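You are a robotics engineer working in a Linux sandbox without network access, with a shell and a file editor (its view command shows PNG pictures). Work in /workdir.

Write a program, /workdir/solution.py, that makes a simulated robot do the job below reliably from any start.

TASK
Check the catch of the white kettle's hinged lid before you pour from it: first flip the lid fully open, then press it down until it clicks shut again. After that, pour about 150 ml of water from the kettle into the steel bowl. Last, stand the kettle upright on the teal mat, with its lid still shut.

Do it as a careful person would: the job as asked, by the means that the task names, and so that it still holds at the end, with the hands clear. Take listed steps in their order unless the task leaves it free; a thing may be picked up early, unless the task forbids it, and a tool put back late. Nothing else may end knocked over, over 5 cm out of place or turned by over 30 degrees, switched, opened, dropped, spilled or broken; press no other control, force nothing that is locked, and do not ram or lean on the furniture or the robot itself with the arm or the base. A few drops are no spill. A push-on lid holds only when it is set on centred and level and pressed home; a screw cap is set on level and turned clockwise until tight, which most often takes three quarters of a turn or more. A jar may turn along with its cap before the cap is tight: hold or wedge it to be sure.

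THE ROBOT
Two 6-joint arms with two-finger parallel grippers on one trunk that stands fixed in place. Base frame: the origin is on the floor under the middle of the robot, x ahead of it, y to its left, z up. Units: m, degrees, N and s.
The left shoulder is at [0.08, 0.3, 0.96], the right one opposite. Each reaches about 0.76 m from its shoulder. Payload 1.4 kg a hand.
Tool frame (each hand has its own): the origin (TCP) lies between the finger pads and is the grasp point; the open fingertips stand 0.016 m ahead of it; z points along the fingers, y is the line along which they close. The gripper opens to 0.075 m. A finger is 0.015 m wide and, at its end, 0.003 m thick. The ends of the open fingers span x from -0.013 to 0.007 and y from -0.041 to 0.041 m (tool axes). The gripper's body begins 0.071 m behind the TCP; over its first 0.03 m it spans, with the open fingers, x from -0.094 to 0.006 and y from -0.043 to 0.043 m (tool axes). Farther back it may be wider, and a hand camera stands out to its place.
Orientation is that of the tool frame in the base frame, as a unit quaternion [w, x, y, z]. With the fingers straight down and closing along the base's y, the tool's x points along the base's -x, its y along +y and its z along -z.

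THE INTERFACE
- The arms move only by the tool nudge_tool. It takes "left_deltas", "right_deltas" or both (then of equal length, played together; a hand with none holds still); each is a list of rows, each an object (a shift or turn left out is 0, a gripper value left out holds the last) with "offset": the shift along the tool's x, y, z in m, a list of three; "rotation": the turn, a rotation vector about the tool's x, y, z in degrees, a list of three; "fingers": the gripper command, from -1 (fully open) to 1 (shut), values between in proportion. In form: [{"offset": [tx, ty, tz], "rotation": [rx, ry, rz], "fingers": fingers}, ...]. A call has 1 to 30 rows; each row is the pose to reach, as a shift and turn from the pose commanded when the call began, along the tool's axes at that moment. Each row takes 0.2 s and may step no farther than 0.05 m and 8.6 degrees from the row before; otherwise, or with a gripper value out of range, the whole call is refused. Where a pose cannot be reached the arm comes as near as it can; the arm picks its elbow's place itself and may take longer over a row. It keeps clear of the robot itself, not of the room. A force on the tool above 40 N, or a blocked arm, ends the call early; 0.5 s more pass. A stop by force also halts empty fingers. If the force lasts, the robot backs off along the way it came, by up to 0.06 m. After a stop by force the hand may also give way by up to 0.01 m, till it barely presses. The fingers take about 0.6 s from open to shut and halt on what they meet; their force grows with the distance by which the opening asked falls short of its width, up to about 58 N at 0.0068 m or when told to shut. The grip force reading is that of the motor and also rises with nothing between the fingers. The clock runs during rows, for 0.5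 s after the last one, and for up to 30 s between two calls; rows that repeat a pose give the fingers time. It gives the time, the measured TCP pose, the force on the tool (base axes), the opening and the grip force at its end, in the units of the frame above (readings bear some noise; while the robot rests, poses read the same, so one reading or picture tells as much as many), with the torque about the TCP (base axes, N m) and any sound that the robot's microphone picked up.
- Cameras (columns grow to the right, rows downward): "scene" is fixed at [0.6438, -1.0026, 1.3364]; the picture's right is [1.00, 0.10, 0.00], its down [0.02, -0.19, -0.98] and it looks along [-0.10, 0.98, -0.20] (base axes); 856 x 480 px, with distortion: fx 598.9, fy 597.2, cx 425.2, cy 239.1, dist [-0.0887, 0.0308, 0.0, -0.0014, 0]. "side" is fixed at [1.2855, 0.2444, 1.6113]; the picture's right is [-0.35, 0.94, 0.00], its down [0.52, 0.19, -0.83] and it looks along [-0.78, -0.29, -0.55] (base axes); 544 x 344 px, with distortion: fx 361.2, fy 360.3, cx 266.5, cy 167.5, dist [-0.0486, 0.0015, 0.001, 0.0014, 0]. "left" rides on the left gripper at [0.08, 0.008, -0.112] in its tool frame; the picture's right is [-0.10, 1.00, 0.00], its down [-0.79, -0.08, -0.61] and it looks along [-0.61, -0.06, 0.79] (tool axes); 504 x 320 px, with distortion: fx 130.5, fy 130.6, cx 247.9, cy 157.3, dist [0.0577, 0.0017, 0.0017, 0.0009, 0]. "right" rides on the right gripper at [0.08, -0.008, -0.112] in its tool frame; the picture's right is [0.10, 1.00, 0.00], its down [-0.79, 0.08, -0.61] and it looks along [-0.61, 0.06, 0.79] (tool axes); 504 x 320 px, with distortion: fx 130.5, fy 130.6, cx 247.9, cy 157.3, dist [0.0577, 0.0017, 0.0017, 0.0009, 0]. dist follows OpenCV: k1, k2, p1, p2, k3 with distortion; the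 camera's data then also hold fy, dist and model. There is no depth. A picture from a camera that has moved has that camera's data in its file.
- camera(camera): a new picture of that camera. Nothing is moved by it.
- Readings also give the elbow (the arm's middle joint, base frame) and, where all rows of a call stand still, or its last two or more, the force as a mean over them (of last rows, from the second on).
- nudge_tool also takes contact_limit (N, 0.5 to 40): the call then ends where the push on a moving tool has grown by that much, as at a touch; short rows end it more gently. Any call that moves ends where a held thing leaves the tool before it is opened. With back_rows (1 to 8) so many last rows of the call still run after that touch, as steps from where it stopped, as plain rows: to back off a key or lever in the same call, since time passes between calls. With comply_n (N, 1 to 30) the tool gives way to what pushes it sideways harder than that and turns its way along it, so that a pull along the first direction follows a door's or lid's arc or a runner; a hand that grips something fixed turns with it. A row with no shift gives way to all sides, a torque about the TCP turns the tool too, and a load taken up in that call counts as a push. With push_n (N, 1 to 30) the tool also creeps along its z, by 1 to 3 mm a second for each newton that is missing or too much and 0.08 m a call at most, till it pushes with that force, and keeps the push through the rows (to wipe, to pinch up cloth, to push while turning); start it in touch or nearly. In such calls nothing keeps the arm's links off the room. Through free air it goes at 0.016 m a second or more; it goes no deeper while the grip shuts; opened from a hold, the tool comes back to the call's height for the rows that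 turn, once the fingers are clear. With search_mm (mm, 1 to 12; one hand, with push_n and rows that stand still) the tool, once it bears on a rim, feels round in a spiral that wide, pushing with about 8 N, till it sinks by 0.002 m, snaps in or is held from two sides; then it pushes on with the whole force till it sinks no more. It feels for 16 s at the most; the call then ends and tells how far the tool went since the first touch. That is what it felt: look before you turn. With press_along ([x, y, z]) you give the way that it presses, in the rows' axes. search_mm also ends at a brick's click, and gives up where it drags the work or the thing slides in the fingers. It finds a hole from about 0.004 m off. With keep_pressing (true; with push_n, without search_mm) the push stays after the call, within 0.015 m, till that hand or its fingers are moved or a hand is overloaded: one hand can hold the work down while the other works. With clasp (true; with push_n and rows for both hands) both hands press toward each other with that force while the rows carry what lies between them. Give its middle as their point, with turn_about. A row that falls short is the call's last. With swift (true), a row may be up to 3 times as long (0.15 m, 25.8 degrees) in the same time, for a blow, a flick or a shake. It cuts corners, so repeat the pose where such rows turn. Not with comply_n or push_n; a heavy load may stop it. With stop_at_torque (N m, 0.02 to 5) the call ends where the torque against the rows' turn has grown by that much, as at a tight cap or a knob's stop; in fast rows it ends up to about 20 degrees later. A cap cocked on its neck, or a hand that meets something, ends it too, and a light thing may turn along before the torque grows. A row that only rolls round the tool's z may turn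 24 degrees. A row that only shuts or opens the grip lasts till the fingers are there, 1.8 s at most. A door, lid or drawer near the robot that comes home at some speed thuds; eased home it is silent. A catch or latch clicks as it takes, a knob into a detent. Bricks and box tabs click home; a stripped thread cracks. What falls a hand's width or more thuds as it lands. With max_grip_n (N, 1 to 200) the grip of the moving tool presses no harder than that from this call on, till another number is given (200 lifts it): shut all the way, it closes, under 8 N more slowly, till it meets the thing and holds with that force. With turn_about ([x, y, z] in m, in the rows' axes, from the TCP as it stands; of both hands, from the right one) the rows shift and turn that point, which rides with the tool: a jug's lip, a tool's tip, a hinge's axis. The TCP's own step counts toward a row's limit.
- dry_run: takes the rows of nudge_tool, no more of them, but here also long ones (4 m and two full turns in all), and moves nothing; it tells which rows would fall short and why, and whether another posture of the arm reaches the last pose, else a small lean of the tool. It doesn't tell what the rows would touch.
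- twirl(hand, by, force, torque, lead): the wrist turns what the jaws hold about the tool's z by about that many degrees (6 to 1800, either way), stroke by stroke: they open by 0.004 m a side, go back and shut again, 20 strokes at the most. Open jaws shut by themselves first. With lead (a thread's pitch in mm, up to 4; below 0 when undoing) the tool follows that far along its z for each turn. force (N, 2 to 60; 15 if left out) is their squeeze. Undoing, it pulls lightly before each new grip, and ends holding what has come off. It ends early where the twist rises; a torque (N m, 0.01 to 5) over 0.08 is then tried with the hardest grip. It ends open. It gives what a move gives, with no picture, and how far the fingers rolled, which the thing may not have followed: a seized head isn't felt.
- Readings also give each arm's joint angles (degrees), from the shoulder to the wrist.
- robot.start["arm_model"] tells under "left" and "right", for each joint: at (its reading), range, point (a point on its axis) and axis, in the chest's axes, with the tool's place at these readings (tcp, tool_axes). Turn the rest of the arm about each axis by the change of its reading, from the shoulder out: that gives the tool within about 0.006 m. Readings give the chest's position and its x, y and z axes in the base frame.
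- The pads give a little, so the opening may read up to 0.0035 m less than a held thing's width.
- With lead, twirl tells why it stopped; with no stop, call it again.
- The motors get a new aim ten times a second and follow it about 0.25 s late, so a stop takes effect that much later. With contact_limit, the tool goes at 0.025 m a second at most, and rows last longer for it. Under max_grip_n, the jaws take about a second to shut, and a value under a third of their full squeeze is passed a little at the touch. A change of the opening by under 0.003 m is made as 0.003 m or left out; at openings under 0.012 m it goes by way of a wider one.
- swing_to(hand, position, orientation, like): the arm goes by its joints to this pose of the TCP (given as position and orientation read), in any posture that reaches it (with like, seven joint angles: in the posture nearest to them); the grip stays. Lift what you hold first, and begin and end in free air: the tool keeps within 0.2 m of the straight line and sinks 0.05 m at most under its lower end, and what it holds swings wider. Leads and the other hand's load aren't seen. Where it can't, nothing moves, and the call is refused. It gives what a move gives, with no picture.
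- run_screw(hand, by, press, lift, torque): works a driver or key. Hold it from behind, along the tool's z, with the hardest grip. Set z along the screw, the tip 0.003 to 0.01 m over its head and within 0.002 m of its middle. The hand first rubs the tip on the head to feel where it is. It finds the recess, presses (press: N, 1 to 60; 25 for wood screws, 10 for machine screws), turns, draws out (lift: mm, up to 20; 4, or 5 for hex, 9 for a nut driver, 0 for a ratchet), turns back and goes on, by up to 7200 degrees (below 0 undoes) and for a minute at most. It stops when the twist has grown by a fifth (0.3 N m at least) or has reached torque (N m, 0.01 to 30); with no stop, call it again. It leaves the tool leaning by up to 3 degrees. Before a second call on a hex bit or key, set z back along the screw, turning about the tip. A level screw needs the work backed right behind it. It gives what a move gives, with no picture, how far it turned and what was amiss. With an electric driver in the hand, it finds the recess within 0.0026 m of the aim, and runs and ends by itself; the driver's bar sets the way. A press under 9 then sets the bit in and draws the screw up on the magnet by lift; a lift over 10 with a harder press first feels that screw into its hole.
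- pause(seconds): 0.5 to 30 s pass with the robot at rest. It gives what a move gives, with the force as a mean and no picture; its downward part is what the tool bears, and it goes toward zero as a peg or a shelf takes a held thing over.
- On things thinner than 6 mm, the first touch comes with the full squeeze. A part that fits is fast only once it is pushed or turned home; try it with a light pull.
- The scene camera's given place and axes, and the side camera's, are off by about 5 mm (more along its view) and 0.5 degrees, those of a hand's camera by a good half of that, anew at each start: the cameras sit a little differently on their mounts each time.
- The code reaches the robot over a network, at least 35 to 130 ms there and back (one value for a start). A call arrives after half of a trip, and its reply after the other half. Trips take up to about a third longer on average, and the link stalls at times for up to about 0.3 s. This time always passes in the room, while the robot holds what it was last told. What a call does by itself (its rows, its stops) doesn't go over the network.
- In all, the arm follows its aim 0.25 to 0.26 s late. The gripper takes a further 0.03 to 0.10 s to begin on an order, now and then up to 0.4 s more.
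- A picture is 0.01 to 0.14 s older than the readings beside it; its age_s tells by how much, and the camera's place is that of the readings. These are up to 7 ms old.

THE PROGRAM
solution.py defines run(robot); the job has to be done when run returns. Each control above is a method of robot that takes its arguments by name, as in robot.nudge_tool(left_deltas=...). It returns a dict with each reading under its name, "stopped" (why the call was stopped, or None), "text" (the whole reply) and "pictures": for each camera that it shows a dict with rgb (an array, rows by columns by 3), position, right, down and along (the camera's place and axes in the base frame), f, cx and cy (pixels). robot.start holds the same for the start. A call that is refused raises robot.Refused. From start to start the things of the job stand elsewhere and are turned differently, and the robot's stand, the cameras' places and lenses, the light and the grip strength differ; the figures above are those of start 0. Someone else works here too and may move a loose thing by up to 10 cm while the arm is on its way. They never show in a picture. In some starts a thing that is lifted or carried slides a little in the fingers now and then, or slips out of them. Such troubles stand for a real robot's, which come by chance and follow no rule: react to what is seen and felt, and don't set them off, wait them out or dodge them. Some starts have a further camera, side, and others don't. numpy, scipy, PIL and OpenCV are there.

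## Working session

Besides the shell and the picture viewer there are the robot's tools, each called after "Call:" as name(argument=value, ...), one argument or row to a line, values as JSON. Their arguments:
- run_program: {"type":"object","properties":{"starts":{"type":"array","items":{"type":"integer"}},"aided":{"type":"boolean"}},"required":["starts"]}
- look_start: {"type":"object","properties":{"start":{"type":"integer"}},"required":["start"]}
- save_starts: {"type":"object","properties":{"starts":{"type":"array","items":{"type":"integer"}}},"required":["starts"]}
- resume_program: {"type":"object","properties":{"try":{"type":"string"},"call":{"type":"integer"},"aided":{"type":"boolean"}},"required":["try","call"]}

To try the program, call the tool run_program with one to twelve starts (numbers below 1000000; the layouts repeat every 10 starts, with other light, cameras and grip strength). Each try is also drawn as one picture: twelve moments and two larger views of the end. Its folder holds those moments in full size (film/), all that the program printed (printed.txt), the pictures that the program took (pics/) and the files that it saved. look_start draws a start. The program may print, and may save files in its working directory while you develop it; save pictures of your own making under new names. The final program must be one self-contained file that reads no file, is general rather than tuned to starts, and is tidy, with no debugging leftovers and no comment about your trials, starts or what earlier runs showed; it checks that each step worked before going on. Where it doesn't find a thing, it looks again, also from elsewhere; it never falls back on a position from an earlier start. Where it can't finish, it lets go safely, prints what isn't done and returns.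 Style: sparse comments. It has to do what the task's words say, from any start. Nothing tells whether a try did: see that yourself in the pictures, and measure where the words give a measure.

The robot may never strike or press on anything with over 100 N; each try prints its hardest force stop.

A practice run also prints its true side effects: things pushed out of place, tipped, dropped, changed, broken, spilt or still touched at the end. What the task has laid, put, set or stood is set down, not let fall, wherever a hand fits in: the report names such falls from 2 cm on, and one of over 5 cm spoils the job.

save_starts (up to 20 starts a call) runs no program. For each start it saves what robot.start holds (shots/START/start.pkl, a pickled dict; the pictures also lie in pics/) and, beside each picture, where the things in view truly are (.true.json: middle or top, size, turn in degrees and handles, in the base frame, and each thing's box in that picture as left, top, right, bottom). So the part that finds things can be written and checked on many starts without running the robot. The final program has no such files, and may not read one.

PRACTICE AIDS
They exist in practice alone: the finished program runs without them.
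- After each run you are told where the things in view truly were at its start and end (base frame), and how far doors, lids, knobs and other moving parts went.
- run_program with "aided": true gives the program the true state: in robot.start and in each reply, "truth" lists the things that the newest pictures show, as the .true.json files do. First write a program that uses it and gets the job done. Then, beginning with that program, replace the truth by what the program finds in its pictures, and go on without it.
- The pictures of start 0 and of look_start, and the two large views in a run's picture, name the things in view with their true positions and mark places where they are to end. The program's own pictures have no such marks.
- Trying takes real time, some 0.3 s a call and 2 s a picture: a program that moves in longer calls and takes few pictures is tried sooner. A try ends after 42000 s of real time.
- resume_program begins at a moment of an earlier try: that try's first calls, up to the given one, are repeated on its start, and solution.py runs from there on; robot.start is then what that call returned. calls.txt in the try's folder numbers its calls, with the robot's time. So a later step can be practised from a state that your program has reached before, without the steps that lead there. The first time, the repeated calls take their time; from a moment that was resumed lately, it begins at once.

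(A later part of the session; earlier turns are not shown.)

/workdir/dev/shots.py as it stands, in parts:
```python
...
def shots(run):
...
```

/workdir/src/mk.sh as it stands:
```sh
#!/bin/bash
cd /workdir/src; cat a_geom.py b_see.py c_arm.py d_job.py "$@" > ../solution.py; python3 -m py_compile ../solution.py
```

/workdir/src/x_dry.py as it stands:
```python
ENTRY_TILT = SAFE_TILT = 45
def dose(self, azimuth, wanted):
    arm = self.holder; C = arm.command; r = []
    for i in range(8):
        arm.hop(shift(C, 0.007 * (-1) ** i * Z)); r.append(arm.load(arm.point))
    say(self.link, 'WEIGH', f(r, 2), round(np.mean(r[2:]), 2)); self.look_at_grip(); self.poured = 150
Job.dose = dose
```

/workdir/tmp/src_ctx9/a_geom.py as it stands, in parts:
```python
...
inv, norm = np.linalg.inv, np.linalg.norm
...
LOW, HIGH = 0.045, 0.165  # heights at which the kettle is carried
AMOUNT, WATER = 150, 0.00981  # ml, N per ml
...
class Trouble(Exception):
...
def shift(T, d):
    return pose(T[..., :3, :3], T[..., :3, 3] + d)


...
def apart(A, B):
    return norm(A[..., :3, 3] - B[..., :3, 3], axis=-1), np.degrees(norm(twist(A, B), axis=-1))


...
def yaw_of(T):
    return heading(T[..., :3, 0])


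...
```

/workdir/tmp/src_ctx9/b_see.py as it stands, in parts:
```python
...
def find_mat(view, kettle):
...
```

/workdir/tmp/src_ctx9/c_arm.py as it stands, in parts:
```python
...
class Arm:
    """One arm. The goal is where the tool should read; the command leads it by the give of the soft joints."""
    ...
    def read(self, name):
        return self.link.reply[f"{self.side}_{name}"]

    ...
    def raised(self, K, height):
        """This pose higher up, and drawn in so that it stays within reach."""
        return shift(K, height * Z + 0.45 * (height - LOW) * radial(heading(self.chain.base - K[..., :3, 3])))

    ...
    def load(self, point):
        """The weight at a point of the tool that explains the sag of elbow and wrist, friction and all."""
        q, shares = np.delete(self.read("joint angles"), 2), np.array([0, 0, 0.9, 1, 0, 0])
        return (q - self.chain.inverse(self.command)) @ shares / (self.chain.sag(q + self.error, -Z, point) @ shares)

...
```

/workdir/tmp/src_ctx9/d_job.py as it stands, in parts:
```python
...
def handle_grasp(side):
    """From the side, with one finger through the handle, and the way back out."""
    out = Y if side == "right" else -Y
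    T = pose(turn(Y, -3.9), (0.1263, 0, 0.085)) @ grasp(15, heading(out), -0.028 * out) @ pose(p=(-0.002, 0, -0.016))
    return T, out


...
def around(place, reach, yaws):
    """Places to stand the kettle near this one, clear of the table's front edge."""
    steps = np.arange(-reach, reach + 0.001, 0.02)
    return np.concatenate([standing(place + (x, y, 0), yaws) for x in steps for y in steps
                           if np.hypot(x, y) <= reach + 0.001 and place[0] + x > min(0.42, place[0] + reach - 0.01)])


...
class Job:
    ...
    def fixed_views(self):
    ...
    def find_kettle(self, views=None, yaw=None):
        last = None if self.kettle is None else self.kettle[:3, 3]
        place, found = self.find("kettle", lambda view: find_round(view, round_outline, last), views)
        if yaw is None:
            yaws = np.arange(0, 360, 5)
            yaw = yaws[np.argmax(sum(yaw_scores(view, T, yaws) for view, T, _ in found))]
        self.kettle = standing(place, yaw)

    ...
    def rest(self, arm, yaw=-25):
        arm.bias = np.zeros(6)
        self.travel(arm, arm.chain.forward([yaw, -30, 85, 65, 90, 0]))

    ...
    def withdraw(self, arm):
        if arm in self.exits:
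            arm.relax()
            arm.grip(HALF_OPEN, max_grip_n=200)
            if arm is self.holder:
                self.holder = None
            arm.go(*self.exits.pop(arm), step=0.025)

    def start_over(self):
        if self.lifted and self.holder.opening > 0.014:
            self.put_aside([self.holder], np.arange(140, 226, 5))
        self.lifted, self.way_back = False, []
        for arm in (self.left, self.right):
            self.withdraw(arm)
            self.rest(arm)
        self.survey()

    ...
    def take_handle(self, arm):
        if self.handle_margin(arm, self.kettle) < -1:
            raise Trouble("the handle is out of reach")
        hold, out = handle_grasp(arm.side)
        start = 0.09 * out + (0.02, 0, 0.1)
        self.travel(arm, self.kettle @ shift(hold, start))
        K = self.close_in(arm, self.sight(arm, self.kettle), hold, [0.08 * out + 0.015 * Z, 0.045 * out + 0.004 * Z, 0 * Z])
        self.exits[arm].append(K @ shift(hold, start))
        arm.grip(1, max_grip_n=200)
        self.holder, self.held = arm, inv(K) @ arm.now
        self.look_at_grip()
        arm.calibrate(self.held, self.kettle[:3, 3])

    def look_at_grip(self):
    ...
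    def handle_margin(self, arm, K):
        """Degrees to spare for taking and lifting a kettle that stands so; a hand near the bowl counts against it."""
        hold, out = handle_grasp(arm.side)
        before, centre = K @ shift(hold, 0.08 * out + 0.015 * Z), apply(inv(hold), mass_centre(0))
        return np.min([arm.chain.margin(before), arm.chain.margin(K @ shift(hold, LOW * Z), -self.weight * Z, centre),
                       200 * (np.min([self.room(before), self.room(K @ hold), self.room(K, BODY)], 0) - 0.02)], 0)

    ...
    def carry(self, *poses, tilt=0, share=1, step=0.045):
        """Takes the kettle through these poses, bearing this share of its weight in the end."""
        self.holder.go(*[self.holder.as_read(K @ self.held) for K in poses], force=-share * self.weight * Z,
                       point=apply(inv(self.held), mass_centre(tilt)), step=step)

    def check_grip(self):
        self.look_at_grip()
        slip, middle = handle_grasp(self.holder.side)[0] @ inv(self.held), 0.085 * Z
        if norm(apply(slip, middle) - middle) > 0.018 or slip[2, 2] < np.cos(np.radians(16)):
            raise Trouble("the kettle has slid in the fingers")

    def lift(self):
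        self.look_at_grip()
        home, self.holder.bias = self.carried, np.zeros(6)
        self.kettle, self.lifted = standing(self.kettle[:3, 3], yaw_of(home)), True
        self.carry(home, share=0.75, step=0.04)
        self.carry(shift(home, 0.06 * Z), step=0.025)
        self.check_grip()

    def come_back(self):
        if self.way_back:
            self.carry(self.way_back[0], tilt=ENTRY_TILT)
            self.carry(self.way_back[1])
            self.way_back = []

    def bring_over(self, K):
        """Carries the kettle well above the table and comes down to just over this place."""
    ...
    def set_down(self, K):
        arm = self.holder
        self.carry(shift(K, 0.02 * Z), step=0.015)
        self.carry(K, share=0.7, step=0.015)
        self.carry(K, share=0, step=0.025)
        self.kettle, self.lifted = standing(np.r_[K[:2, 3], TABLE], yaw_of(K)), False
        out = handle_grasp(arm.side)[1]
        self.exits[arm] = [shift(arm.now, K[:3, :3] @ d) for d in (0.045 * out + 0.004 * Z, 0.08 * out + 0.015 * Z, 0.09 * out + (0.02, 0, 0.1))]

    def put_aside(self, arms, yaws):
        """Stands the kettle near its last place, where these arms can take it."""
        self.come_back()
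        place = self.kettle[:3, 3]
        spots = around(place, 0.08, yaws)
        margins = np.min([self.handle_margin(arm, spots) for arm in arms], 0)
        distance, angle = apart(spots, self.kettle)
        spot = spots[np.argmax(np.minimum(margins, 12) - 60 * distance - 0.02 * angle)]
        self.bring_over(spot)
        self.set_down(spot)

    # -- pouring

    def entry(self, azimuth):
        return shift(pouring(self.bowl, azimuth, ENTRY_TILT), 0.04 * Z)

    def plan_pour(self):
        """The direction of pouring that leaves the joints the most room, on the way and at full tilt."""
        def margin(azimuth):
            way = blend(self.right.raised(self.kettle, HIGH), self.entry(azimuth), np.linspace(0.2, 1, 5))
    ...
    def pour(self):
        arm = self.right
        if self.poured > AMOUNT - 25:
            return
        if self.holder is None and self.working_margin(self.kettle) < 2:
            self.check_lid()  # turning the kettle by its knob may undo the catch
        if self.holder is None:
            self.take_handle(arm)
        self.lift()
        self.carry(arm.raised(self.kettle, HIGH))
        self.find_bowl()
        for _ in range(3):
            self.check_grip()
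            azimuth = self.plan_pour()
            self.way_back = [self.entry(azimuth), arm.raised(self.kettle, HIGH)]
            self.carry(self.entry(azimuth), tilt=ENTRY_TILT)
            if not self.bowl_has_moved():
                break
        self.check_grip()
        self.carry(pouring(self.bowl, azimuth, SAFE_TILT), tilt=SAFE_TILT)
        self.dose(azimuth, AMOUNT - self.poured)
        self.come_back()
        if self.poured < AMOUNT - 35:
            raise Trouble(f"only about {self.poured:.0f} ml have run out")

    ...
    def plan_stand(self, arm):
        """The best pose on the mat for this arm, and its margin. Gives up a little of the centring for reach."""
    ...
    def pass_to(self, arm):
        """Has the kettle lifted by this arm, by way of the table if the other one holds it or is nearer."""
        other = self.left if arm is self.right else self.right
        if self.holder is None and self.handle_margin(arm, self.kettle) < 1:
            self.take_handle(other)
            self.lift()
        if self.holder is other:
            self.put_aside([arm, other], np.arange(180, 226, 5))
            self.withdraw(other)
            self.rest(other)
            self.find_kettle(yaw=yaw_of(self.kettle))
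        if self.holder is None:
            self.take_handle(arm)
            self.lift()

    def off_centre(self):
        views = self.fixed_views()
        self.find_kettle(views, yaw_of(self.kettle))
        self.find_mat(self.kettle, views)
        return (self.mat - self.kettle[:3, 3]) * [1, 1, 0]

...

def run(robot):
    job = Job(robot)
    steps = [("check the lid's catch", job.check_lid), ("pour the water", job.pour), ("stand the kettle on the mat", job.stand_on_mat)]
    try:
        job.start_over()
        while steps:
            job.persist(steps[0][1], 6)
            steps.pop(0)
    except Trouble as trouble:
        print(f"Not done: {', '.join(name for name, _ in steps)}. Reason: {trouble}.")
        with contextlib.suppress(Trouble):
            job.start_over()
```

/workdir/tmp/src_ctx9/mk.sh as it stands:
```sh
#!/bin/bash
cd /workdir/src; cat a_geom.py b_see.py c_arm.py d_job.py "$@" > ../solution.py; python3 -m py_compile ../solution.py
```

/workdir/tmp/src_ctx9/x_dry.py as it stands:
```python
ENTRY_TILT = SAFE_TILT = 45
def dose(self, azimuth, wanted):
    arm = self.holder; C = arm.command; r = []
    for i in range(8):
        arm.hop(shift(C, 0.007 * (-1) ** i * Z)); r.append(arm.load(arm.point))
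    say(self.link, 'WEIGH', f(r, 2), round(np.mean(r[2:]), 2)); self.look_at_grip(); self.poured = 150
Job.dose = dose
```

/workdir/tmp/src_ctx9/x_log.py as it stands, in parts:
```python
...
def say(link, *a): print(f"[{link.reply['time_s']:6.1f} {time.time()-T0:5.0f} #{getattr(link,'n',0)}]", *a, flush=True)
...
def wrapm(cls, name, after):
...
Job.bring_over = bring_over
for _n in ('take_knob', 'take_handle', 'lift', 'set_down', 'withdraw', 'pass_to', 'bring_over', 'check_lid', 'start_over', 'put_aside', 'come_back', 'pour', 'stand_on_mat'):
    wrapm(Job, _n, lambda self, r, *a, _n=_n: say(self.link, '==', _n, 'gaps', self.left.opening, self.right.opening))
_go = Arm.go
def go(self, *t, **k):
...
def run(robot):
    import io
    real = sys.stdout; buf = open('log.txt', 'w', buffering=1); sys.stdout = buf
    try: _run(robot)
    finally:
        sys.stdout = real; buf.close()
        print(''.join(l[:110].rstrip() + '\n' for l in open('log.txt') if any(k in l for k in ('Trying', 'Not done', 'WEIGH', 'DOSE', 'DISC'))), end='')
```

View /tmp/o1.png

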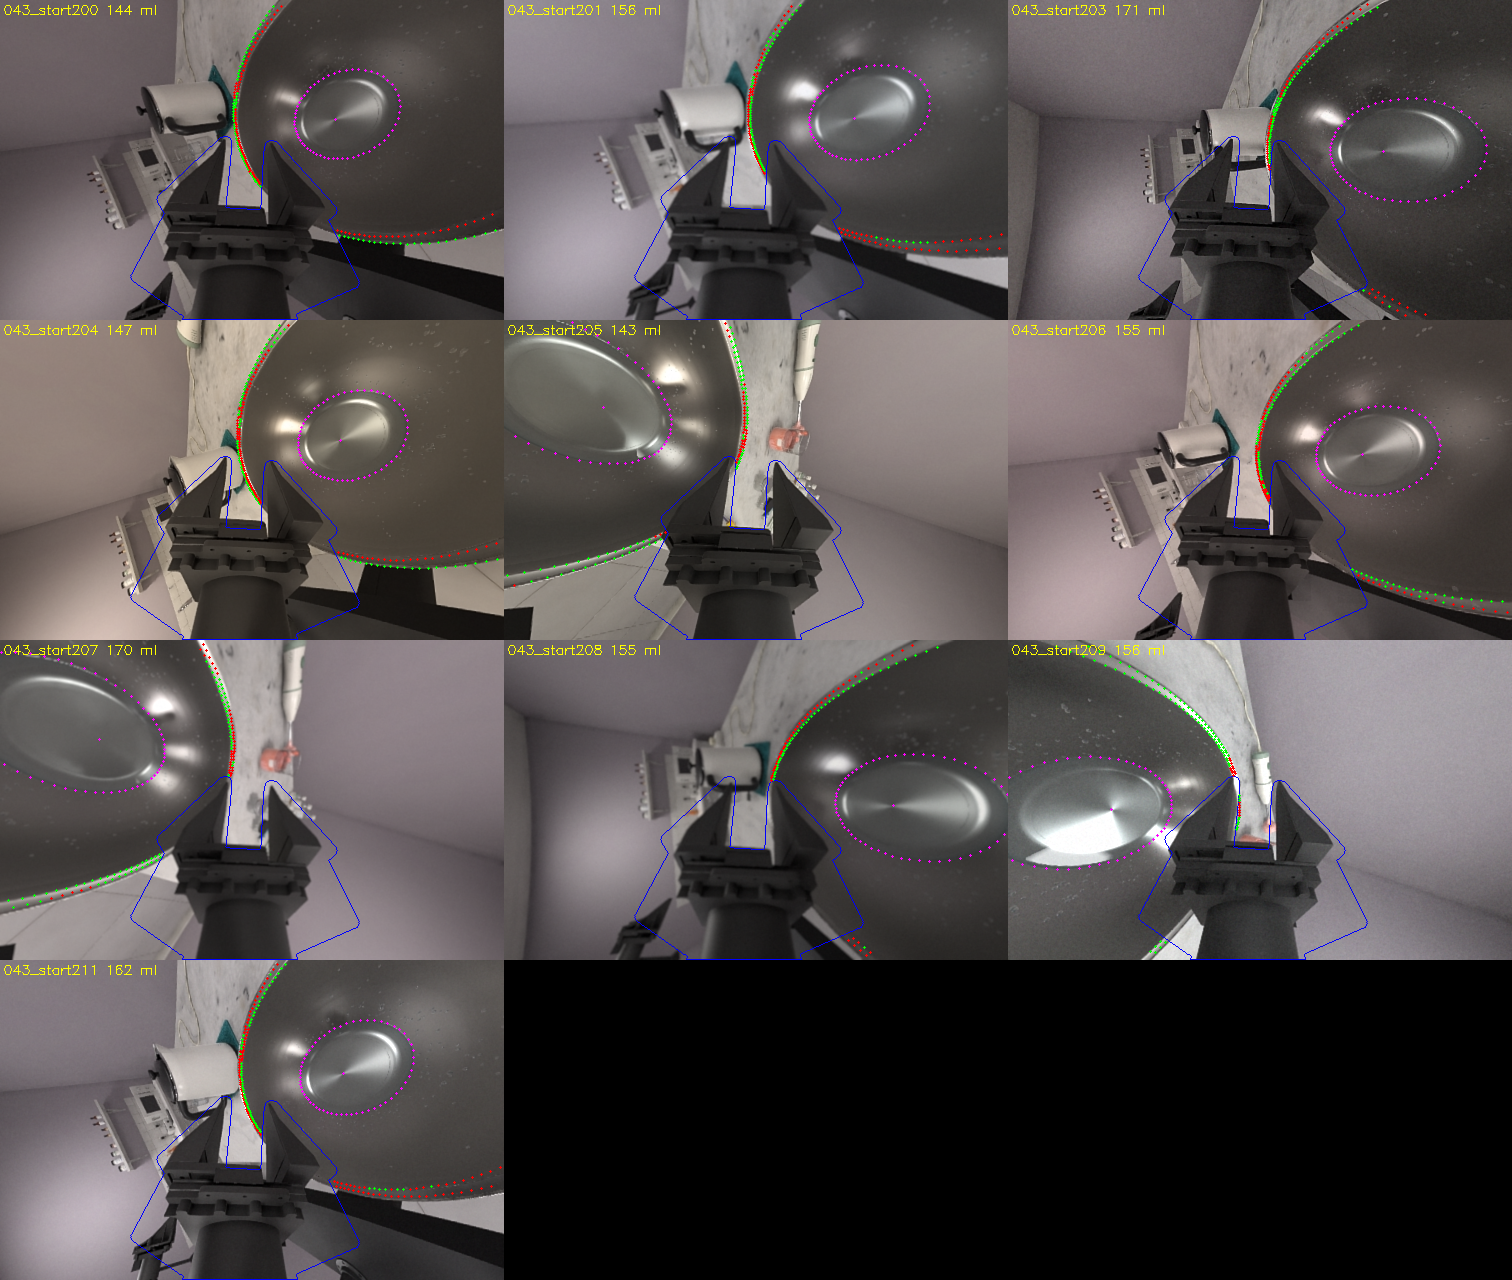

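View /tmp/o.png

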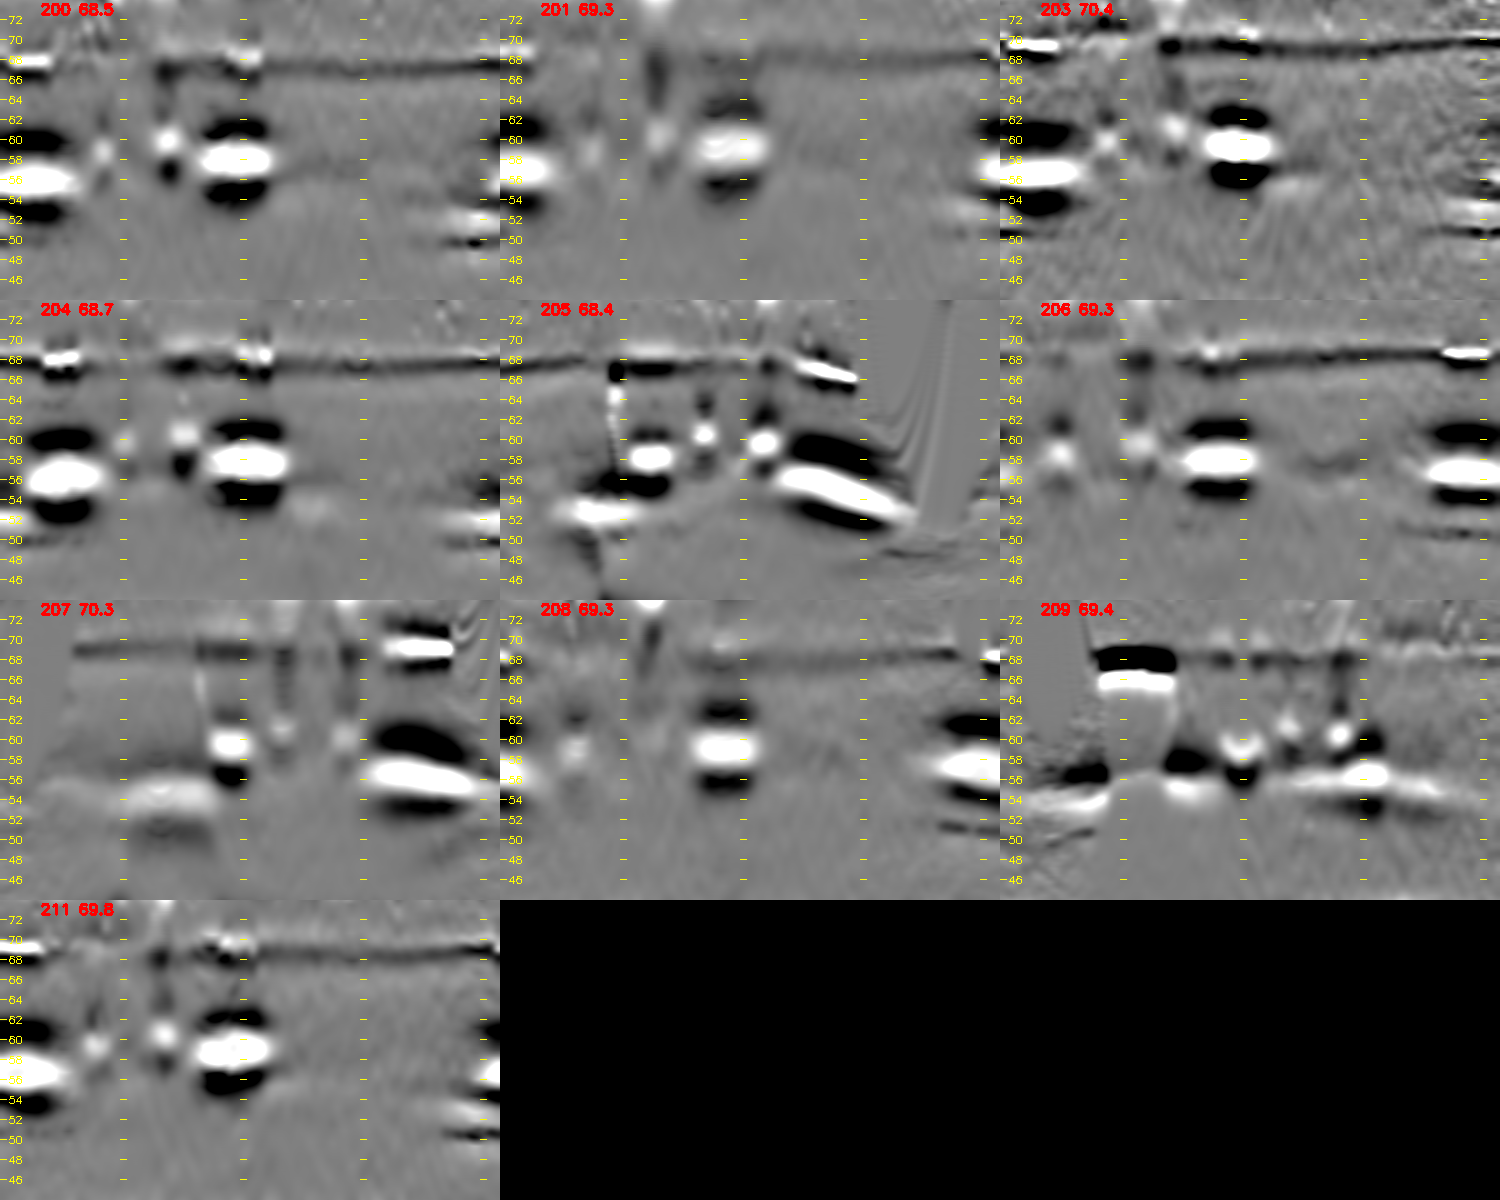

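```bash
cd /workdir; cp -r src tmp/src_ctx9; cat src/a_geom.py
```

```text
"""Checks the kettle's lid catch, pours 150 ml into the bowl and stands the kettle on the mat.

Poses are 4 x 4 matrices. The kettle's frame has its origin under the middle of the lid and x toward the handle.
"""
import contextlib
import copy

import cv2
import numpy as np
from scipy.spatial.transform import Rotation

X, Y, Z = np.eye(3)
inv, norm = np.linalg.inv, np.linalg.norm

TABLE = 0.9
KNOB = np.array([-0.0124, 0, 0.2206])
HINGE = np.array([0.059, 0, 0.199])
SPOUT = np.array([-0.082, 0, 0.195])
BOWL_RADIUS, BOWL_HEIGHT = 0.13, 0.125
MAT_HALF, MAT_HEIGHT = 0.0925, 0.006
STIFFNESS = np.array([80, 80, 80, 10, 10, 10])  # N m per radian, shoulder to wrist
JOINT_SPREAD = np.array([1.5, 2.5, 2.5, 3, 3, 5])  # degrees by which their readings may be off
HALF_OPEN = -0.3
LOW, HIGH = 0.045, 0.165  # heights at which the kettle is carried
AMOUNT, WATER = 150, 0.00981  # ml, N per ml
ENTRY_TILT, SAFE_TILT, FULL_TILT = 55, 67, 110


class Trouble(Exception):
    pass


class Refusal(Trouble):
    pass


# ---- geometry

def unit(v):
    return np.asarray(v, float) / norm(v, axis=-1, keepdims=True)


def wrap(deg):
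    return (deg + 180) % 360 - 180


def radial(deg):
    a = np.radians(deg)
    return np.stack([np.cos(a), np.sin(a), np.zeros_like(a)], -1)


def heading(v):
    return np.degrees(np.arctan2(v[..., 1], v[..., 0]))


def turn(axis, deg):
    vectors = np.multiply.outer(np.radians(deg), unit(axis))
    return Rotation.from_rotvec(vectors.reshape(-1, 3)).as_matrix().reshape(vectors.shape + (3,))


def pose(R=np.eye(3), p=(0, 0, 0)):
    T = np.zeros(np.broadcast_shapes(np.shape(R)[:-2], np.shape(p)[:-1]) + (4, 4))
    T[..., :3, :3], T[..., :3, 3], T[..., 3, 3] = R, p, 1
    return T


def shift(T, d):
    return pose(T[..., :3, :3], T[..., :3, 3] + d)


def about(point, axis, deg):
    R = turn(axis, deg)
    return pose(R, point - R @ point)


def apply(T, p):
    return np.asarray(p, float) @ np.swapaxes(T[..., :3, :3], -1, -2) + (T[..., None, :3, 3] if np.ndim(p) > 1 else T[..., :3, 3])


def twist(A, B):
    return Rotation.from_matrix(np.swapaxes(A[..., :3, :3], -1, -2) @ B[..., :3, :3]).as_rotvec()


def apart(A, B):
    return norm(A[..., :3, 3] - B[..., :3, 3], axis=-1), np.degrees(norm(twist(A, B), axis=-1))


def blend(A, B, t):
    t = np.asarray(t, float)[..., None]
    return pose(A[..., :3, :3] @ Rotation.from_rotvec(twist(A, B) * t).as_matrix(), A[..., :3, 3] * (1 - t) + B[..., :3, 3] * t)


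def standing(place, yaw):
    return pose(turn(Z, yaw), place)


def yaw_of(T):
    return heading(T[..., :3, 0])


class Chain:
    """Kinematics of one arm: yaw, three pitches, wrist yaw, roll."""

    def __init__(self, start, side):
        model, used = start["arm_model"][side], [0, 1, 3, 4, 5, 6]
        chest = pose(np.array(start["chest axes"]).T, start["chest position"])
        self.at = np.array(model["at"])[used]
        self.low, self.high = np.array(model["range"])[used].T
        self.points = apply(chest, np.array(model["point"])[used])
        self.axes = unit(np.array(model["axis"])[used] @ chest[:3, :3].T)
        self.tool = chest @ pose(Rotation.from_matrix(np.array(model["tool_axes"]).T).as_matrix(), model["tcp"])
        P, A, self.square = self.lines(np.array([0, 0, 90, 90, 90, 0.]))
        wrist = np.array([P[5][0], P[5][1], P[4][2]])
        self.wrist = apply(inv(self.square), wrist)
        self.signs = np.sign([A[0][2], A[4][0], A[5][2]])
        self.base, self.shoulder = P[0], P[1] - P[0]
        self.upper, self.fore, self.neck = norm(P[2] - P[1]), norm(P[3] - P[2]), norm(wrist - P[3])
        self.crook = np.degrees(np.arctan2(P[3][2] - P[2][2], P[3][0] - P[2][0]))

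    def lines(self, q):
        """A point and the direction of each joint's axis, and the tool's pose."""
        T, points, axes = np.eye(4), [], []
        for i, (point, axis) in enumerate(zip(self.points, self.axes)):
            T = T @ about(point, axis, q[..., i] - self.at[i])
            points.append(apply(T, point))
            axes.append(T[..., :3, :3] @ axis)
        return points, axes, T @ self.tool

    def forward(self, q):
        return self.lines(np.asarray(q, float))[2]

    def inverse(self, T):
        w = apply(T, self.wrist) - self.base
        R = turn(Z, -heading(w)) @ T[..., :3, :3]
        pitch = np.degrees(np.arctan2(R[..., 0, 2], R[..., 2, 2])) % 360
        side = np.degrees(np.arcsin(np.clip(R[..., 1, 2], -1, 1)))
        roll = yaw_of(turn(X, -side) @ turn(Y, 180 - pitch) @ R @ self.square[:3, :3].T)
        r = norm(w[..., :2], axis=-1) - self.shoulder[0] - self.neck * np.sin(np.radians(pitch))
        h = w[..., 2] - self.shoulder[2] - self.neck * np.cos(np.radians(pitch))
        bend = np.arccos(np.clip((r * r + h * h - self.upper ** 2 - self.fore ** 2) / (2 * self.upper * self.fore), -1, 1))
        lean = np.degrees(np.arctan2(r, h) - np.arctan2(self.fore * np.sin(bend), self.upper + self.fore * np.cos(bend)))
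        elbow = np.degrees(bend) + self.crook
        return np.stack([heading(w) * self.signs[0], lean, elbow, wrap(pitch - lean - elbow),
                         90 + side * self.signs[1], roll * self.signs[2]], -1)

    def sag(self, q, force, point):
        """How far each joint gives, in degrees, under a force (base axes) at a point (tool axes)."""
        points, axes, T = self.lines(q)
        torques = [np.sum(a * np.cross(apply(T, point) - p, force), -1) for p, a in zip(points, axes)]
        return np.degrees(np.stack(torques, -1) / STIFFNESS)

    def margin(self, T, force=None, point=None):
        """Degrees left to the nearest joint limit or to a stretched elbow, also for the command that bears a force."""
        q = self.inverse(T)
        postures = np.array([q] if force is None else [q, q - self.sag(q, force, point)])
        limits = np.minimum(postures - self.low, self.high - postures).min(-1)
        return np.minimum(limits, (postures[..., 2] - self.crook - 20) / 2).min(0)
```

```bash
cd /workdir; cat src/b_see.py
```

```text
# ---- seeing: known outlines are fitted to the edges in a picture

class View:
    """A picture with its camera; T takes camera coordinates to the base frame."""

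    def __init__(self, picture):
        self.rgb = np.asarray(picture["rgb"], np.float32)[..., :3]
        axes = np.array([picture["right"], picture["down"], picture["along"]], float).T
        self.T = pose(Rotation.from_matrix(axes).as_matrix(), picture["position"])
        self.focal = np.array([picture["f"], picture.get("fy", picture["f"])])
        self.centre = np.array([picture["cx"], picture["cy"]])
        self.distortion = picture.get("dist", [0] * 5)
        self.size = np.array(self.rgb.shape[1::-1])
        gray = cv2.GaussianBlur(self.rgb.mean(2), (0, 0), 0.6)
        self.gray = gray / np.float32(np.percentile(gray, 90))
        self.mask = np.zeros(gray.shape, np.uint8)

    def project(self, P):
        P = (P - self.T[:3, 3]) @ self.T[:3, :3]
        x, y = np.moveaxis(P[..., :2] / np.maximum(P[..., 2:], 1e-3), -1, 0)
        k1, k2, p1, p2, k3 = self.distortion
        r2 = np.minimum(x * x + y * y, 9 if k1 > 0 else 2.5)
        k = 1 + r2 * (k1 + r2 * (k2 + r2 * k3))
        bent = [x * k + 2 * p1 * x * y + p2 * (r2 + 2 * x * x), y * k + p1 * (r2 + 2 * y * y) + 2 * p2 * x * y]
        return np.stack(bent, -1) * self.focal + self.centre

    def shows(self, P):
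        uv = self.project(P)
        ahead = (P - self.T[:3, 3]) @ self.T[:3, 2] > 0.02
        return ahead & np.all((uv > 3) & (uv < self.size - 4), -1) & (sample(self.mask, uv) == 0)

    def hide(self, P):
        hull = cv2.convexHull(self.project(P).round().astype(np.int32))
        cv2.fillConvexPoly(self.mask, hull, 255)
        cv2.polylines(self.mask, [hull], True, 255, 8)

    def hide_gripper(self, tool, opening):
        blocks = [[(x, y, z) for x in (-0.094, 0.006) for y in (-0.045, 0.045) for z in (-0.097, -0.069)],
                  [0.03 * e + (-0.044, 0, z) for e in radial(np.arange(0, 360, 20)) for z in (-0.09, -0.14)]]
        finger = np.array([(0.003, 0, 0.017), (-0.011, 0, 0.017), (0.003, 0.004, 0.017), (-0.011, 0.004, 0.017),
                           (0.008, 0, -0.07), (0.008, 0.028, -0.065), (-0.09, 0, -0.06), (-0.09, 0.025, -0.06)])
        blocks += [(finger + opening / 2 * Y) * [1, s, 1] for s in (1, -1)]
        for block in blocks:
            self.hide(apply(tool, block))


def sample(image, uv):
    flat = np.asarray(uv, np.float32).reshape(-1, 2)
    grid = np.concatenate([flat, np.zeros((1024 - len(flat) % 1024, 2), np.float32)]).reshape(-1, 1024, 2)
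    values = cv2.remap(image, grid, None, cv2.INTER_LINEAR, borderMode=cv2.BORDER_REPLICATE)
    return values.reshape((-1,) + image.shape[2:])[:len(flat)].reshape(uv.shape[:-1] + image.shape[2:])


def edges(points, across, polarity):
    """Outline samples as rows: point, direction across the edge, and 1 if brighter that way, -1 if darker, else 0."""
    return np.column_stack([points, unit(np.broadcast_to(across, points.shape)), np.full(len(points), polarity)])


def ring(radius, height, eye, polarity, toward, angles):
    """A level circle; toward is the way across it, as a radial and an upward part."""
    e = radial(angles)
    points = e * radius + height * Z
    across = np.cross(np.cross(Z, e), eye - points)
    return edges(points, across * np.sign(np.sum(across * (toward[0] * e + toward[1] * Z), 1, keepdims=True) + 1e-12), polarity)


def limb(r, z, eye, polarity, centre=np.zeros(3)):
    """The silhouette of a body of revolution with this profile."""
    eye = eye - centre
    nr, nz = unit(np.column_stack([np.gradient(z), -np.gradient(r)])).T
    cos = (nr * r + nz * (z - eye[2])) / (nr * norm(eye[:2]) + 1e-9)
    r, z, nr, nz, cos = (v[np.abs(cos) < 1, None] for v in (r, z, nr, nz, cos))
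    sides = [radial(heading(eye) + s * np.degrees(np.arccos(cos[:, 0]))) for s in (1, -1)]
    return np.concatenate([edges(e * r + z * Z + centre, e * nr + nz * Z, polarity) for e in sides])


def tube(line, radius, eye):
    along, sight = unit(np.gradient(line, axis=0)), eye - line
    toward = sight - along * np.sum(sight * along, 1, keepdims=True)
    distance = norm(toward, axis=1, keepdims=True)
    sideways, k = unit(np.cross(along, sight)), np.minimum(radius / distance, 0.9)
    keep = distance[:, 0] > 1.5 * radius
    normals = [s * np.sqrt(1 - k * k) * sideways + k * toward / distance for s in (1, -1)]
    return np.concatenate([edges((line + radius * n)[keep], n[keep], 1) for n in normals])


def handle_line():
    corners = np.array([(0.063, 0, 0.177), (0.1194, 0, 0.1824), (0.1288, 0, 0.0489), (0.076, 0, 0.034)])
    t = np.linspace(0, 1, 6)[:, None]
    upper, lower = [(1 - t) ** 2 * c * unit(a - b) + t * t * c * unit(d - b) + b
                    for a, b, d, c in [(*corners[:3], 0.034), (*corners[1:], 0.028)]]
    return np.concatenate([np.linspace(corners[0], upper[0], 12)[:-1], upper, np.linspace(upper[-1], lower[0], 14)[1:-1],
                           lower, np.linspace(lower[-1], corners[3], 5)[1:-1]])


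HANDLE = handle_line()
SHELL = np.array([r * e + z * Z for e in radial(np.arange(0, 360, 30)) for r, z in ((0.08, 0), (0.07, 0.1), (0.06, 0.2))])


def wall(z):
    return np.polyval(np.polyfit([0.02, 0.1, 0.18], [0.0776, 0.0703, 0.0606], 2), z)


def unhidden(E, eye, handle):
    P = E[:, :3]
    sight = unit(eye - P)
    Q = P[:, None] + sight[:, None] * np.arange(0.006, 0.2, 0.006)[:, None]
    r, z = norm(Q[..., :2], axis=-1), Q[..., 2]
    hidden = np.any((z > 0.001) & (z < 0.209 - 0.012 * (r / 0.058) ** 2) & (r < wall(np.clip(z, 0.02, 0.18)) - 0.0015), 1)
    if handle:
        v = HANDLE - P[:, None]
        t = np.sum(v * sight[:, None], 2)
        hidden |= np.any((t > 0.012) & (np.sum(v * v, 2) - t * t < 0.0102 ** 2), 1)
    return E[~hidden]


def round_parts(eye, step, gap):
    """The kettle's wall, foot and lid, leaving out this many degrees to both sides of the spout."""
    angles = np.arange(0, 360, step)
    top = angles[(np.abs(angles - 180) >= gap) & (np.abs(wrap(angles)) >= gap / 2)]
    z, dome, e = np.arange(0.025, 0.166, step * 0.0016), np.linspace(1, 0.1, 30), radial(top)
    sight = eye - (0.0579 * e + 0.2 * Z)
    far = (np.sum(sight * e, 1) < 0) & (np.sum(sight * (0.42 * e + Z), 1) > 0)
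    return [limb(wall(z), z, eye, 0), ring(0.0792, 0, eye, 1, (1, -1), angles), ring(0.0776, 0.0134, eye, 1, (0, 1), angles),
            ring(0.0583, 0.193, eye, -1, (0, 1), top), ring(0.0579, 0.2, eye, 1, (1, 1), top)[far],
            limb(0.0579 * dome, 0.2104 - 0.0104 * dome ** 2, eye, 1)]


def round_outline(eye):
    return unhidden(np.concatenate(round_parts(eye, 9, 0)), eye, False)


def kettle_outline(eye):
    head, z = np.radians(np.linspace(-80, 85, 12)), np.linspace(0.04, 0.143, 10)
    parts = round_parts(eye, 5, 40) + [tube(HANDLE[:14], 0.0114, eye), tube(HANDLE[14:], 0.0108, eye)]
    parts.append(limb(0.0117 * np.cos(head) ** 0.6, KNOB[2] + 0.0049 * np.sin(head), eye, 1, KNOB * X))
    for e, s in ((radial(-113.1), -1), (radial(-92.5), 1)):  # the sides of the gauge
        if unit(eye - 0.07 * e - 0.1 * Z) @ e > 0.35:
            parts.append(edges(np.outer(wall(z) + 0.0005, e) + np.outer(z, Z), s * np.cross(Z, e), 1))
    return unhidden(np.concatenate(parts), eye, True)


def bowl_outline(eye):
    angles, z = np.arange(0, 360, 5), np.linspace(0.002, 0.11, 24)
    r = np.interp(z, [0, 0.012, 0.03, 0.042, 0.055, 0.07, 0.085, 0.1, 0.112],
                  [0.0563, 0.0696, 0.0882, 0.0986, 0.1065, 0.1128, 0.1172, 0.1195, 0.1207])
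    facing = radial(angles) @ radial(heading(eye))
    return np.concatenate([ring(BOWL_RADIUS, 0.1235, eye, 0, (1, 0), angles), limb(r, z, eye, 0),
                           ring(0.1229, 0.12, eye, 0, (1, 0), angles[facing < 0.3]), ring(0.0563, 0, eye, 0, (1, 0), angles[facing > 0.6])])


def mat_outline(eye):
    return np.concatenate([edges(n * MAT_HALF + np.outer(np.linspace(-0.075, 0.075, 16), np.cross(Z, n))
                                 + Z * MAT_HEIGHT * (eye @ n < MAT_HALF), n, -1) for n in radial(np.arange(4) * 90)])


def finger_outline(eye, opening):
    back = np.linspace(0.003, 0.06, 22)
    outer = np.column_stack([0.002 + 0.1 * back, np.interp(back, [0, 0.0205, 0.066], [0.0052, 0.0074, 0.0209]), 0.016 - back])
    inner = np.column_stack([-0.0085 - 0.75 * back, 0.0003 + 0.03 * back, 0.016 - back])[1:-3]
    lines = [((line + opening / 2 * Y) * [1, s, 1], s * out) for s in (1, -1) for line, out in ((outer, 1), (inner, -1))]
    return np.concatenate([edges(P, sign * np.cross(eye - P, np.gradient(P, axis=0)), 1) for P, sign in lines])


def match(view, T, outline, reach):
    """Looks across each sample in view for an edge. Gives the points, the normals in the picture,
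    the edges' offsets and the offsets to be tolerated (pixels), and the edges' strengths."""
    E = outline(apply(inv(T), view.T[:3, 3]))
    E = E[view.shows(apply(T, E[:, :3]))]
    P = apply(T, E[:, :3])
    uv = view.project(P)
    per_metre = (view.project(P + 1e-4 * E[:, 3:6] @ T[:3, :3].T) - uv) / 1e-4 + 1e-9
    n = unit(per_metre)
    slack = np.hypot(0.65, 0.0005 * norm(per_metre, axis=1))
    steps = np.arange(-reach - 1.5, reach + 1.51, 0.5)
    grid = uv[:, None, None] + steps[:, None, None] * n[:, None, None] + np.array([[-1], [0], [1]]) * (n[:, ::-1] * [1, -1])[:, None, None]
    line = sample(view.gray, grid).mean(2)
    g = line[:, 4:] - line[:, :-4]
    g = np.where(E[:, 6:] == 0, np.abs(g), g * E[:, 6:])
    left, g, right, steps = g[:, :-2], g[:, 1:-1], g[:, 2:], steps[3:-3]
    peak = (g >= right) & (g > left)
    best = np.arange(len(P)), np.argmax(np.where(peak, np.minimum(g, 0.2) * np.exp(-0.7 * (steps / reach) ** 2), -1), 1)
    offset = steps[best[1]] + 0.25 * np.clip((left - right) / (left - 2 * g + right - 1e-9), -1, 1)[best]
    return P, n, offset, slack, (np.clip((g - 0.015) / 0.07, 0, 1) * peak)[best]


def fit(view, outline, prior, spread, reaches, pivot=(0, 0, 0.1)):
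    """Refines a pose, whose spread is given in its own axes (m, degrees). Gives it with the share of the outline found."""
    spread = np.array(spread) * np.r_[1, 1, 1, np.radians([1, 1, 1])]

    def at(x):
        return prior @ pose(p=pivot) @ pose(Rotation.from_rotvec(x[3:]).as_matrix(), x[:3]) @ inv(pose(p=pivot))

    x = np.zeros(6)
    for reach in reaches:
        P, n, offset, slack, strength = match(view, at(x), outline, reach)
        if len(P) < 20:
            return at(x), 0
        own, uv = apply(inv(at(x)), P), view.project(P)
        J = np.stack([np.sum((view.project(apply(at(x + d), own)) - uv) * n, 1) / 1e-5 for d in np.eye(6) * 1e-5], 1)
        step = np.zeros(6)
        for scale in np.array([0.8, 0.5, 0.3, 0.3]) * reach:
            weight = 0.15 * strength / slack ** 2 / (1 + ((offset - J @ step) / np.maximum(scale, slack)) ** 2) ** 2
            step = np.linalg.solve((J.T * weight) @ J + np.diag(spread ** -2), (J.T * weight) @ offset - x / spread ** 2)
        x = x + step
    return at(x), np.mean(strength * np.exp(-0.5 * ((offset - J @ step) / slack) ** 2))


def best_of(fits):
    return max(fits, key=lambda f: f[1])


def yaw_scores(view, T, yaws):
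    """How well the kettle's outline agrees with the picture when it is turned about the axis of T."""
    scores = []
    for yaw in yaws:
        _, _, offset, slack, strength = match(view, T @ standing((0, 0, 0), yaw - yaw_of(T)), kettle_outline, 4)
        scores.append(np.sum(strength * np.exp(-0.1 * (offset / slack) ** 2) - 0.35))
    return np.array(scores)


PLACES = np.array([(x, y, TABLE) for x in np.arange(0.3, 0.95, 0.008) for y in np.arange(-0.6, 0.6, 0.008)])
CORNERS = np.array([(0, 0, 0)] + [(x, y, z) for x in (-1, 1) for y in (-1, 1) for z in (-1, 1)])
FIXED_SPREAD = [0.02, 0.02, 0.012, 0.5, 0.5, 8]
HAND_SPREAD = [0.015, 0.015, 0.015, 3, 3, 4]
GRIP_SPREAD = [0.004, 0.004, 0.015, 5, 5, 8]
MOUNT_SPREAD = [0.005, 0.004, 0.005, 0.3, 0.3, 0.3]


def find_near(view, K):
    """Finds the kettle in a hand camera's picture, searching ever farther round where it is expected."""
    T, score = fit(view, kettle_outline, K, HAND_SPREAD, (6, 4, 3, 3, 3))
    for size, reaches in ((0.011, (12, 8, 6, 4, 3, 3)), (0.024, (24, 16, 12, 8, 6, 4, 3, 3))):
        if score < 0.66:
            T, score = best_of([(T, score)] + [fit(view, kettle_outline, K @ pose(p=size * d), HAND_SPREAD, reaches) for d in CORNERS])
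    fits = [fit(view, kettle_outline, T @ standing((0, 0, 0), a), HAND_SPREAD, (8, 5, 3, 3)) for a in range(-18, 19, 6)]
    return max(fits, key=lambda f: yaw_scores(view, f[0], [yaw_of(f[0])])[0] - 0.4 * abs(wrap(yaw_of(f[0]) - yaw_of(T))))


def find_held(view, K, pivot):
    """Finds the kettle in the hand, where it may have slid along its handle and swung about the fingers."""
    T, score = fit(view, kettle_outline, K, GRIP_SPREAD, (8, 6, 4, 3, 3, 3), pivot)
    for size in (1, 1.75, 2.5, 3.25):
        if score < 0.5:
            starts = [K @ about(pivot, X, size * a) @ about(pivot, Z, size * b) @ pose(p=size * d * Z)
                      for a in (-7, 0, 7) for b in (-9, 0, 9) for d in (-0.016, -0.008, 0.004)]
            found = best_of([fit(view, kettle_outline, start, GRIP_SPREAD, (16, 12, 8, 6, 4, 3), pivot) for start in starts])[0]
            T, score = best_of([(T, score), fit(view, kettle_outline, found, GRIP_SPREAD, (6, 4, 3, 3), pivot)])
    return T, score


def find_round(view, outline, last=None):
    """Searches the table for an upright body of revolution, unless it still stands about where it was last."""
    if last is not None:
        T, score = fit(view, outline, pose(p=last), FIXED_SPREAD, (12, 8, 6, 4, 3, 2))
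        if score > 0.5:
            return T, score
    eye = view.T[:3, 3] - PLACES
    E = outline(np.array([np.median(norm(eye[:, :2], axis=1)), 0, eye[0, 2]]))
    T = standing(PLACES, heading(eye))
    P = apply(T, E[:, :3])
    uv = view.project(P)
    n = unit(view.project(apply(T, E[:, :3] + 1e-4 * E[:, 3:6])) - uv + 1e-12)
    soft = np.log(cv2.GaussianBlur(view.gray, (0, 0), 1.8) + 0.15)
    slope = sample(np.dstack([cv2.Sobel(soft, -1, 1, 0), cv2.Sobel(soft, -1, 0, 1)]) / 8, uv)
    across, along = np.sum(slope * n, -1), np.abs(np.sum(slope * n[..., ::-1] * [1, -1], -1))
    evidence = np.where(E[:, 6] == 0, (np.abs(across) - 0.7 * along) / 0.03, (across * E[:, 6] - 0.7 * along) / 0.08)
    score = np.mean(np.clip(evidence, -0.3, 1) * view.shows(P), 1)
    fits = []
    for _ in range(4):
        place = PLACES[np.argmax(score)]
        score[norm(PLACES - place, axis=1) < 0.04] = -1
        fits.append(fit(view, outline, pose(p=place), FIXED_SPREAD, (6, 4, 3, 2, 2)))
    return best_of(fits)


def find_mat(view, kettle):
    r, g, b = [c / np.median(c) for c in cv2.GaussianBlur(view.rgb, (0, 0), 0.7).transpose(2, 0, 1)]
    view = copy.deepcopy(view)
    view.gray = np.clip(((g + b) / 2 - r - np.abs(g - b)) / (g + b + 0.1), 0, 0.3).astype(np.float32) * 1.5
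    view.hide(apply(kettle, SHELL))
    teal = ((sample(view.gray, view.project(PLACES)) > 0.2) & view.shows(PLACES)).reshape(-1, 150).astype(np.float32)
    if teal.sum() < 12:
        return np.eye(4), 0
    near = PLACES[(teal.ravel() > 0) & (norm(PLACES - PLACES[np.argmax(cv2.blur(teal, (23, 23)))], axis=1) < 0.2)]
    starts = [standing(np.r_[centre, TABLE], yaw) for yaw in range(0, 90, 15)
              for centre in (near[:, :2].mean(0), cv2.minEnclosingCircle(near[:, :2].astype(np.float32))[0])]
    return best_of([fit(view, mat_outline, T, [0.03, 0.03, 0.002, 0.3, 0.3, 15], (12, 8, 6, 4, 3, 2), (0, 0, 0)) for T in starts])
```

```bash
cd /workdir/src; python3 - <<'EOF'
import re
s=open('d_job.py').read()
def rep(a,b):
    global s
    assert s.count(a)==1,(s.count(a),a)
    s=s.replace(a,b)
rep("""            self.put_aside([self.holder], np.arange(140, 226, 5))
""","""            self.come_back()
            self.bring_over(self.kettle)
            self.set_down(self.kettle)
""")
rep("""        hold, out = handle_grasp(arm.side)
        before, centre =""","""        hold, out = handle_grasp(arm.side)
        hold = self.held if arm is self.holder else hold
        before, centre =""")
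rep("""        self.carry(shift(home, 0.06 * Z), step=0.025)
        self.check_grip()
""","""        self.carry(shift(home, 0.06 * Z), step=0.025)
        self.look_at_grip()
""")
rep("""        self.carry(shift(K, 0.02 * Z), step=0.015)
        self.carry(K, share=0.7, step=0.015)
        self.carry(K, share=0, step=0.025)
""","""        for height, share, step in ((0.02, 1, 0.015), (0, 0.7, 0.015), (0, 0, 0.025)):
            with contextlib.suppress(Trouble):
                self.look_at_grip()
            self.carry(shift(K, height * Z), share=share, step=step)
""")
a=s.index("    def put_aside("); b=s.index("    # -- pouring")
s=s[:a]+s[b:]
rep("""        self.lift()
        self.carry(arm.raised(self.kettle, HIGH))
""","""        self.lift()
        self.check_grip()
        self.carry(arm.raised(self.kettle, HIGH))
""")
rep("""            self.put_aside([arm, other], np.arange(180, 226, 5))
            self.withdraw(other)
            self.rest(other)
            self.find_kettle(yaw=yaw_of(self.kettle))
""","""            spots = around(self.kettle[:3, 3], 0.08, np.arange(180, 226, 5))
            margins = np.minimum(self.handle_margin(arm, spots), self.handle_margin(other, spots))
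            distance, angle = apart(spots, self.kettle)
            spot = spots[np.argmax(np.minimum(margins, 12) - 60 * distance - 0.02 * angle)]
            self.bring_over(spot)
            self.set_down(spot)
            self.withdraw(other)
            self.rest(other)
            self.find_kettle(yaw=yaw_of(self.kettle))
""")
a=s.index("    def off_centre("); b=s.index("def run(robot)")
s=s[:a]+'''    def move_to_mat(self):
        arm = max((self.left, self.right), key=lambda arm: min(self.plan_stand(arm)[1], 4) + (arm is self.holder))
        self.pass_to(arm)
        for _ in range(3):
            mat, spot = self.mat, self.plan_stand(arm)[0]
            if self.handle_margin(arm, spot) < -6:
                raise Trouble("the mat is out of reach")
            self.bring_over(spot)
            self.find_mat(self.carried)
            if norm(self.mat - mat) < 0.02:
                break
        self.set_down(spot)
        self.withdraw(arm)
        self.rest(arm)

    def off_centre(self):
        views = self.fixed_views()
        self.find_kettle(views, yaw_of(self.kettle))
        self.find_mat(self.kettle, views)
        return norm(self.mat[:2] - self.kettle[:2, 3])

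    def stand_on_mat(self):
        if self.holder:
            self.find_mat(self.carried)
            self.move_to_mat()
        for tolerance in (0.028, 0.04):
            if self.off_centre() < tolerance:
                return
            self.move_to_mat()
        if self.off_centre() > 0.05:
            raise Trouble("the kettle doesn't stand on the mat")


'''+s[b:]
rep("""            steps.pop(0)
""","""            steps.pop(0)
        print(f"Done, with about {job.poured:.0f} ml poured.")
""")
open('d_job.py','w').write(s)
s=open('a_geom.py').read()
rep("AMOUNT, WATER = 150, 0.00981  # ml, N per ml","AMOUNT, WATER = 150, 0.0094  # ml, and N per ml as the arm's sag shows it")
open('a_geom.py','w').write(s)
s=open('x_log.py').read()
rep("'put_aside', ","'move_to_mat', ")
rep("'DISC'))","'DISC', 'Done', 'OFF'))")
rep("_go = Arm.go","wrapm(Job, 'off_centre', lambda self, r: say(self.link, 'OFF', round(r, 3)))\n_go = Arm.go")
open('x_log.py','w').write(s)
EOF
cat > x_noside.py <<'EOF'
_init2 = Job.__init__
def init2(self, robot): _init2(self, robot); self.fixed = ["scene"]
Job.__init__ = init2
EOF
cd /workdir; python3 - <<'EOF'
import glob,re,numpy as np,sys
sys.path.insert(0,'/workdir')
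# hand clearance over the table for slid grips
import pickle
src=open('src/a_geom.py').read()+open('src/b_see.py').read()+open('src/c_arm.py').read()+open('src/d_job.py').read()
g={}; exec(src,g)
inv=np.linalg.inv
for side in ('left','right'):
    h=g['handle_grasp'](side)[0]; P=g['apply'](h,g['HAND'][:,:3]); print(side,np.round(P[:,2]-g['HAND'][:,3],3), np.round(h[:3,3],3), np.round(h[:3,2],2))
for d in sorted(glob.glob('runs/04[123]_start*')):
    try: S=pickle.load(open(d+'/shots.pkl','rb'))
    except Exception as e: continue
    last=None
    for s in S:
        if s['tag']!='grip': continue
        held=inv(s['K'])@s['tool']; side=s['camera']; h=g['handle_grasp'](side)[0]
        slip=h@inv(held); m=np.array([0,0,.085]); dd=np.linalg.norm(g['apply'](slip,m)-m); ang=np.degrees(np.arccos(slip[2,2]))
        P=g['apply'](held,g['HAND'][:,:3]); cl=(P[:,2]-g['HAND'][:,3]).min()
        if (dd>0.018 or ang>16) and (last is None or abs(dd-last)>0.004):
            print(d[5:],side[0],f"{dd*1000:.0f} mm {ang:.0f} deg clearance {cl*1000:.0f}",np.round(held[:3,3],3),np.round(held[:3,2],2)); last=dd
EOF
```

```text
left [0.067 0.083 0.097 0.126 0.067 0.018] [0.126 0.013 0.091] [ 0.02  0.97 -0.26]
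right [0.067 0.083 0.097 0.126 0.067 0.018] [ 0.126 -0.013  0.091] [ 0.02 -0.97 -0.26]
041_start173 r 30 mm 12 deg clearance 21 [ 0.123 -0.006  0.12 ] [-0.04 -1.   -0.05]
042_start101 l 25 mm 11 deg clearance 18 [0.123 0.011 0.116] [-0.06  1.   -0.06]
043_start208 r 20 mm 8 deg clearance 20 [ 0.123 -0.009  0.11 ] [-0.03 -0.99 -0.13]
043_start215 l 20 mm 5 deg clearance 26 [0.126 0.013 0.108] [ 0.04  0.98 -0.19]
043_start215 l 34 mm 18 deg clearance 3 [0.123 0.009 0.113] [-0.2   0.98  0.05]
```

```bash
cd /workdir/src; ./mk.sh x_log.py x_dry.py x_noside.py
```

```text
(no output)
```

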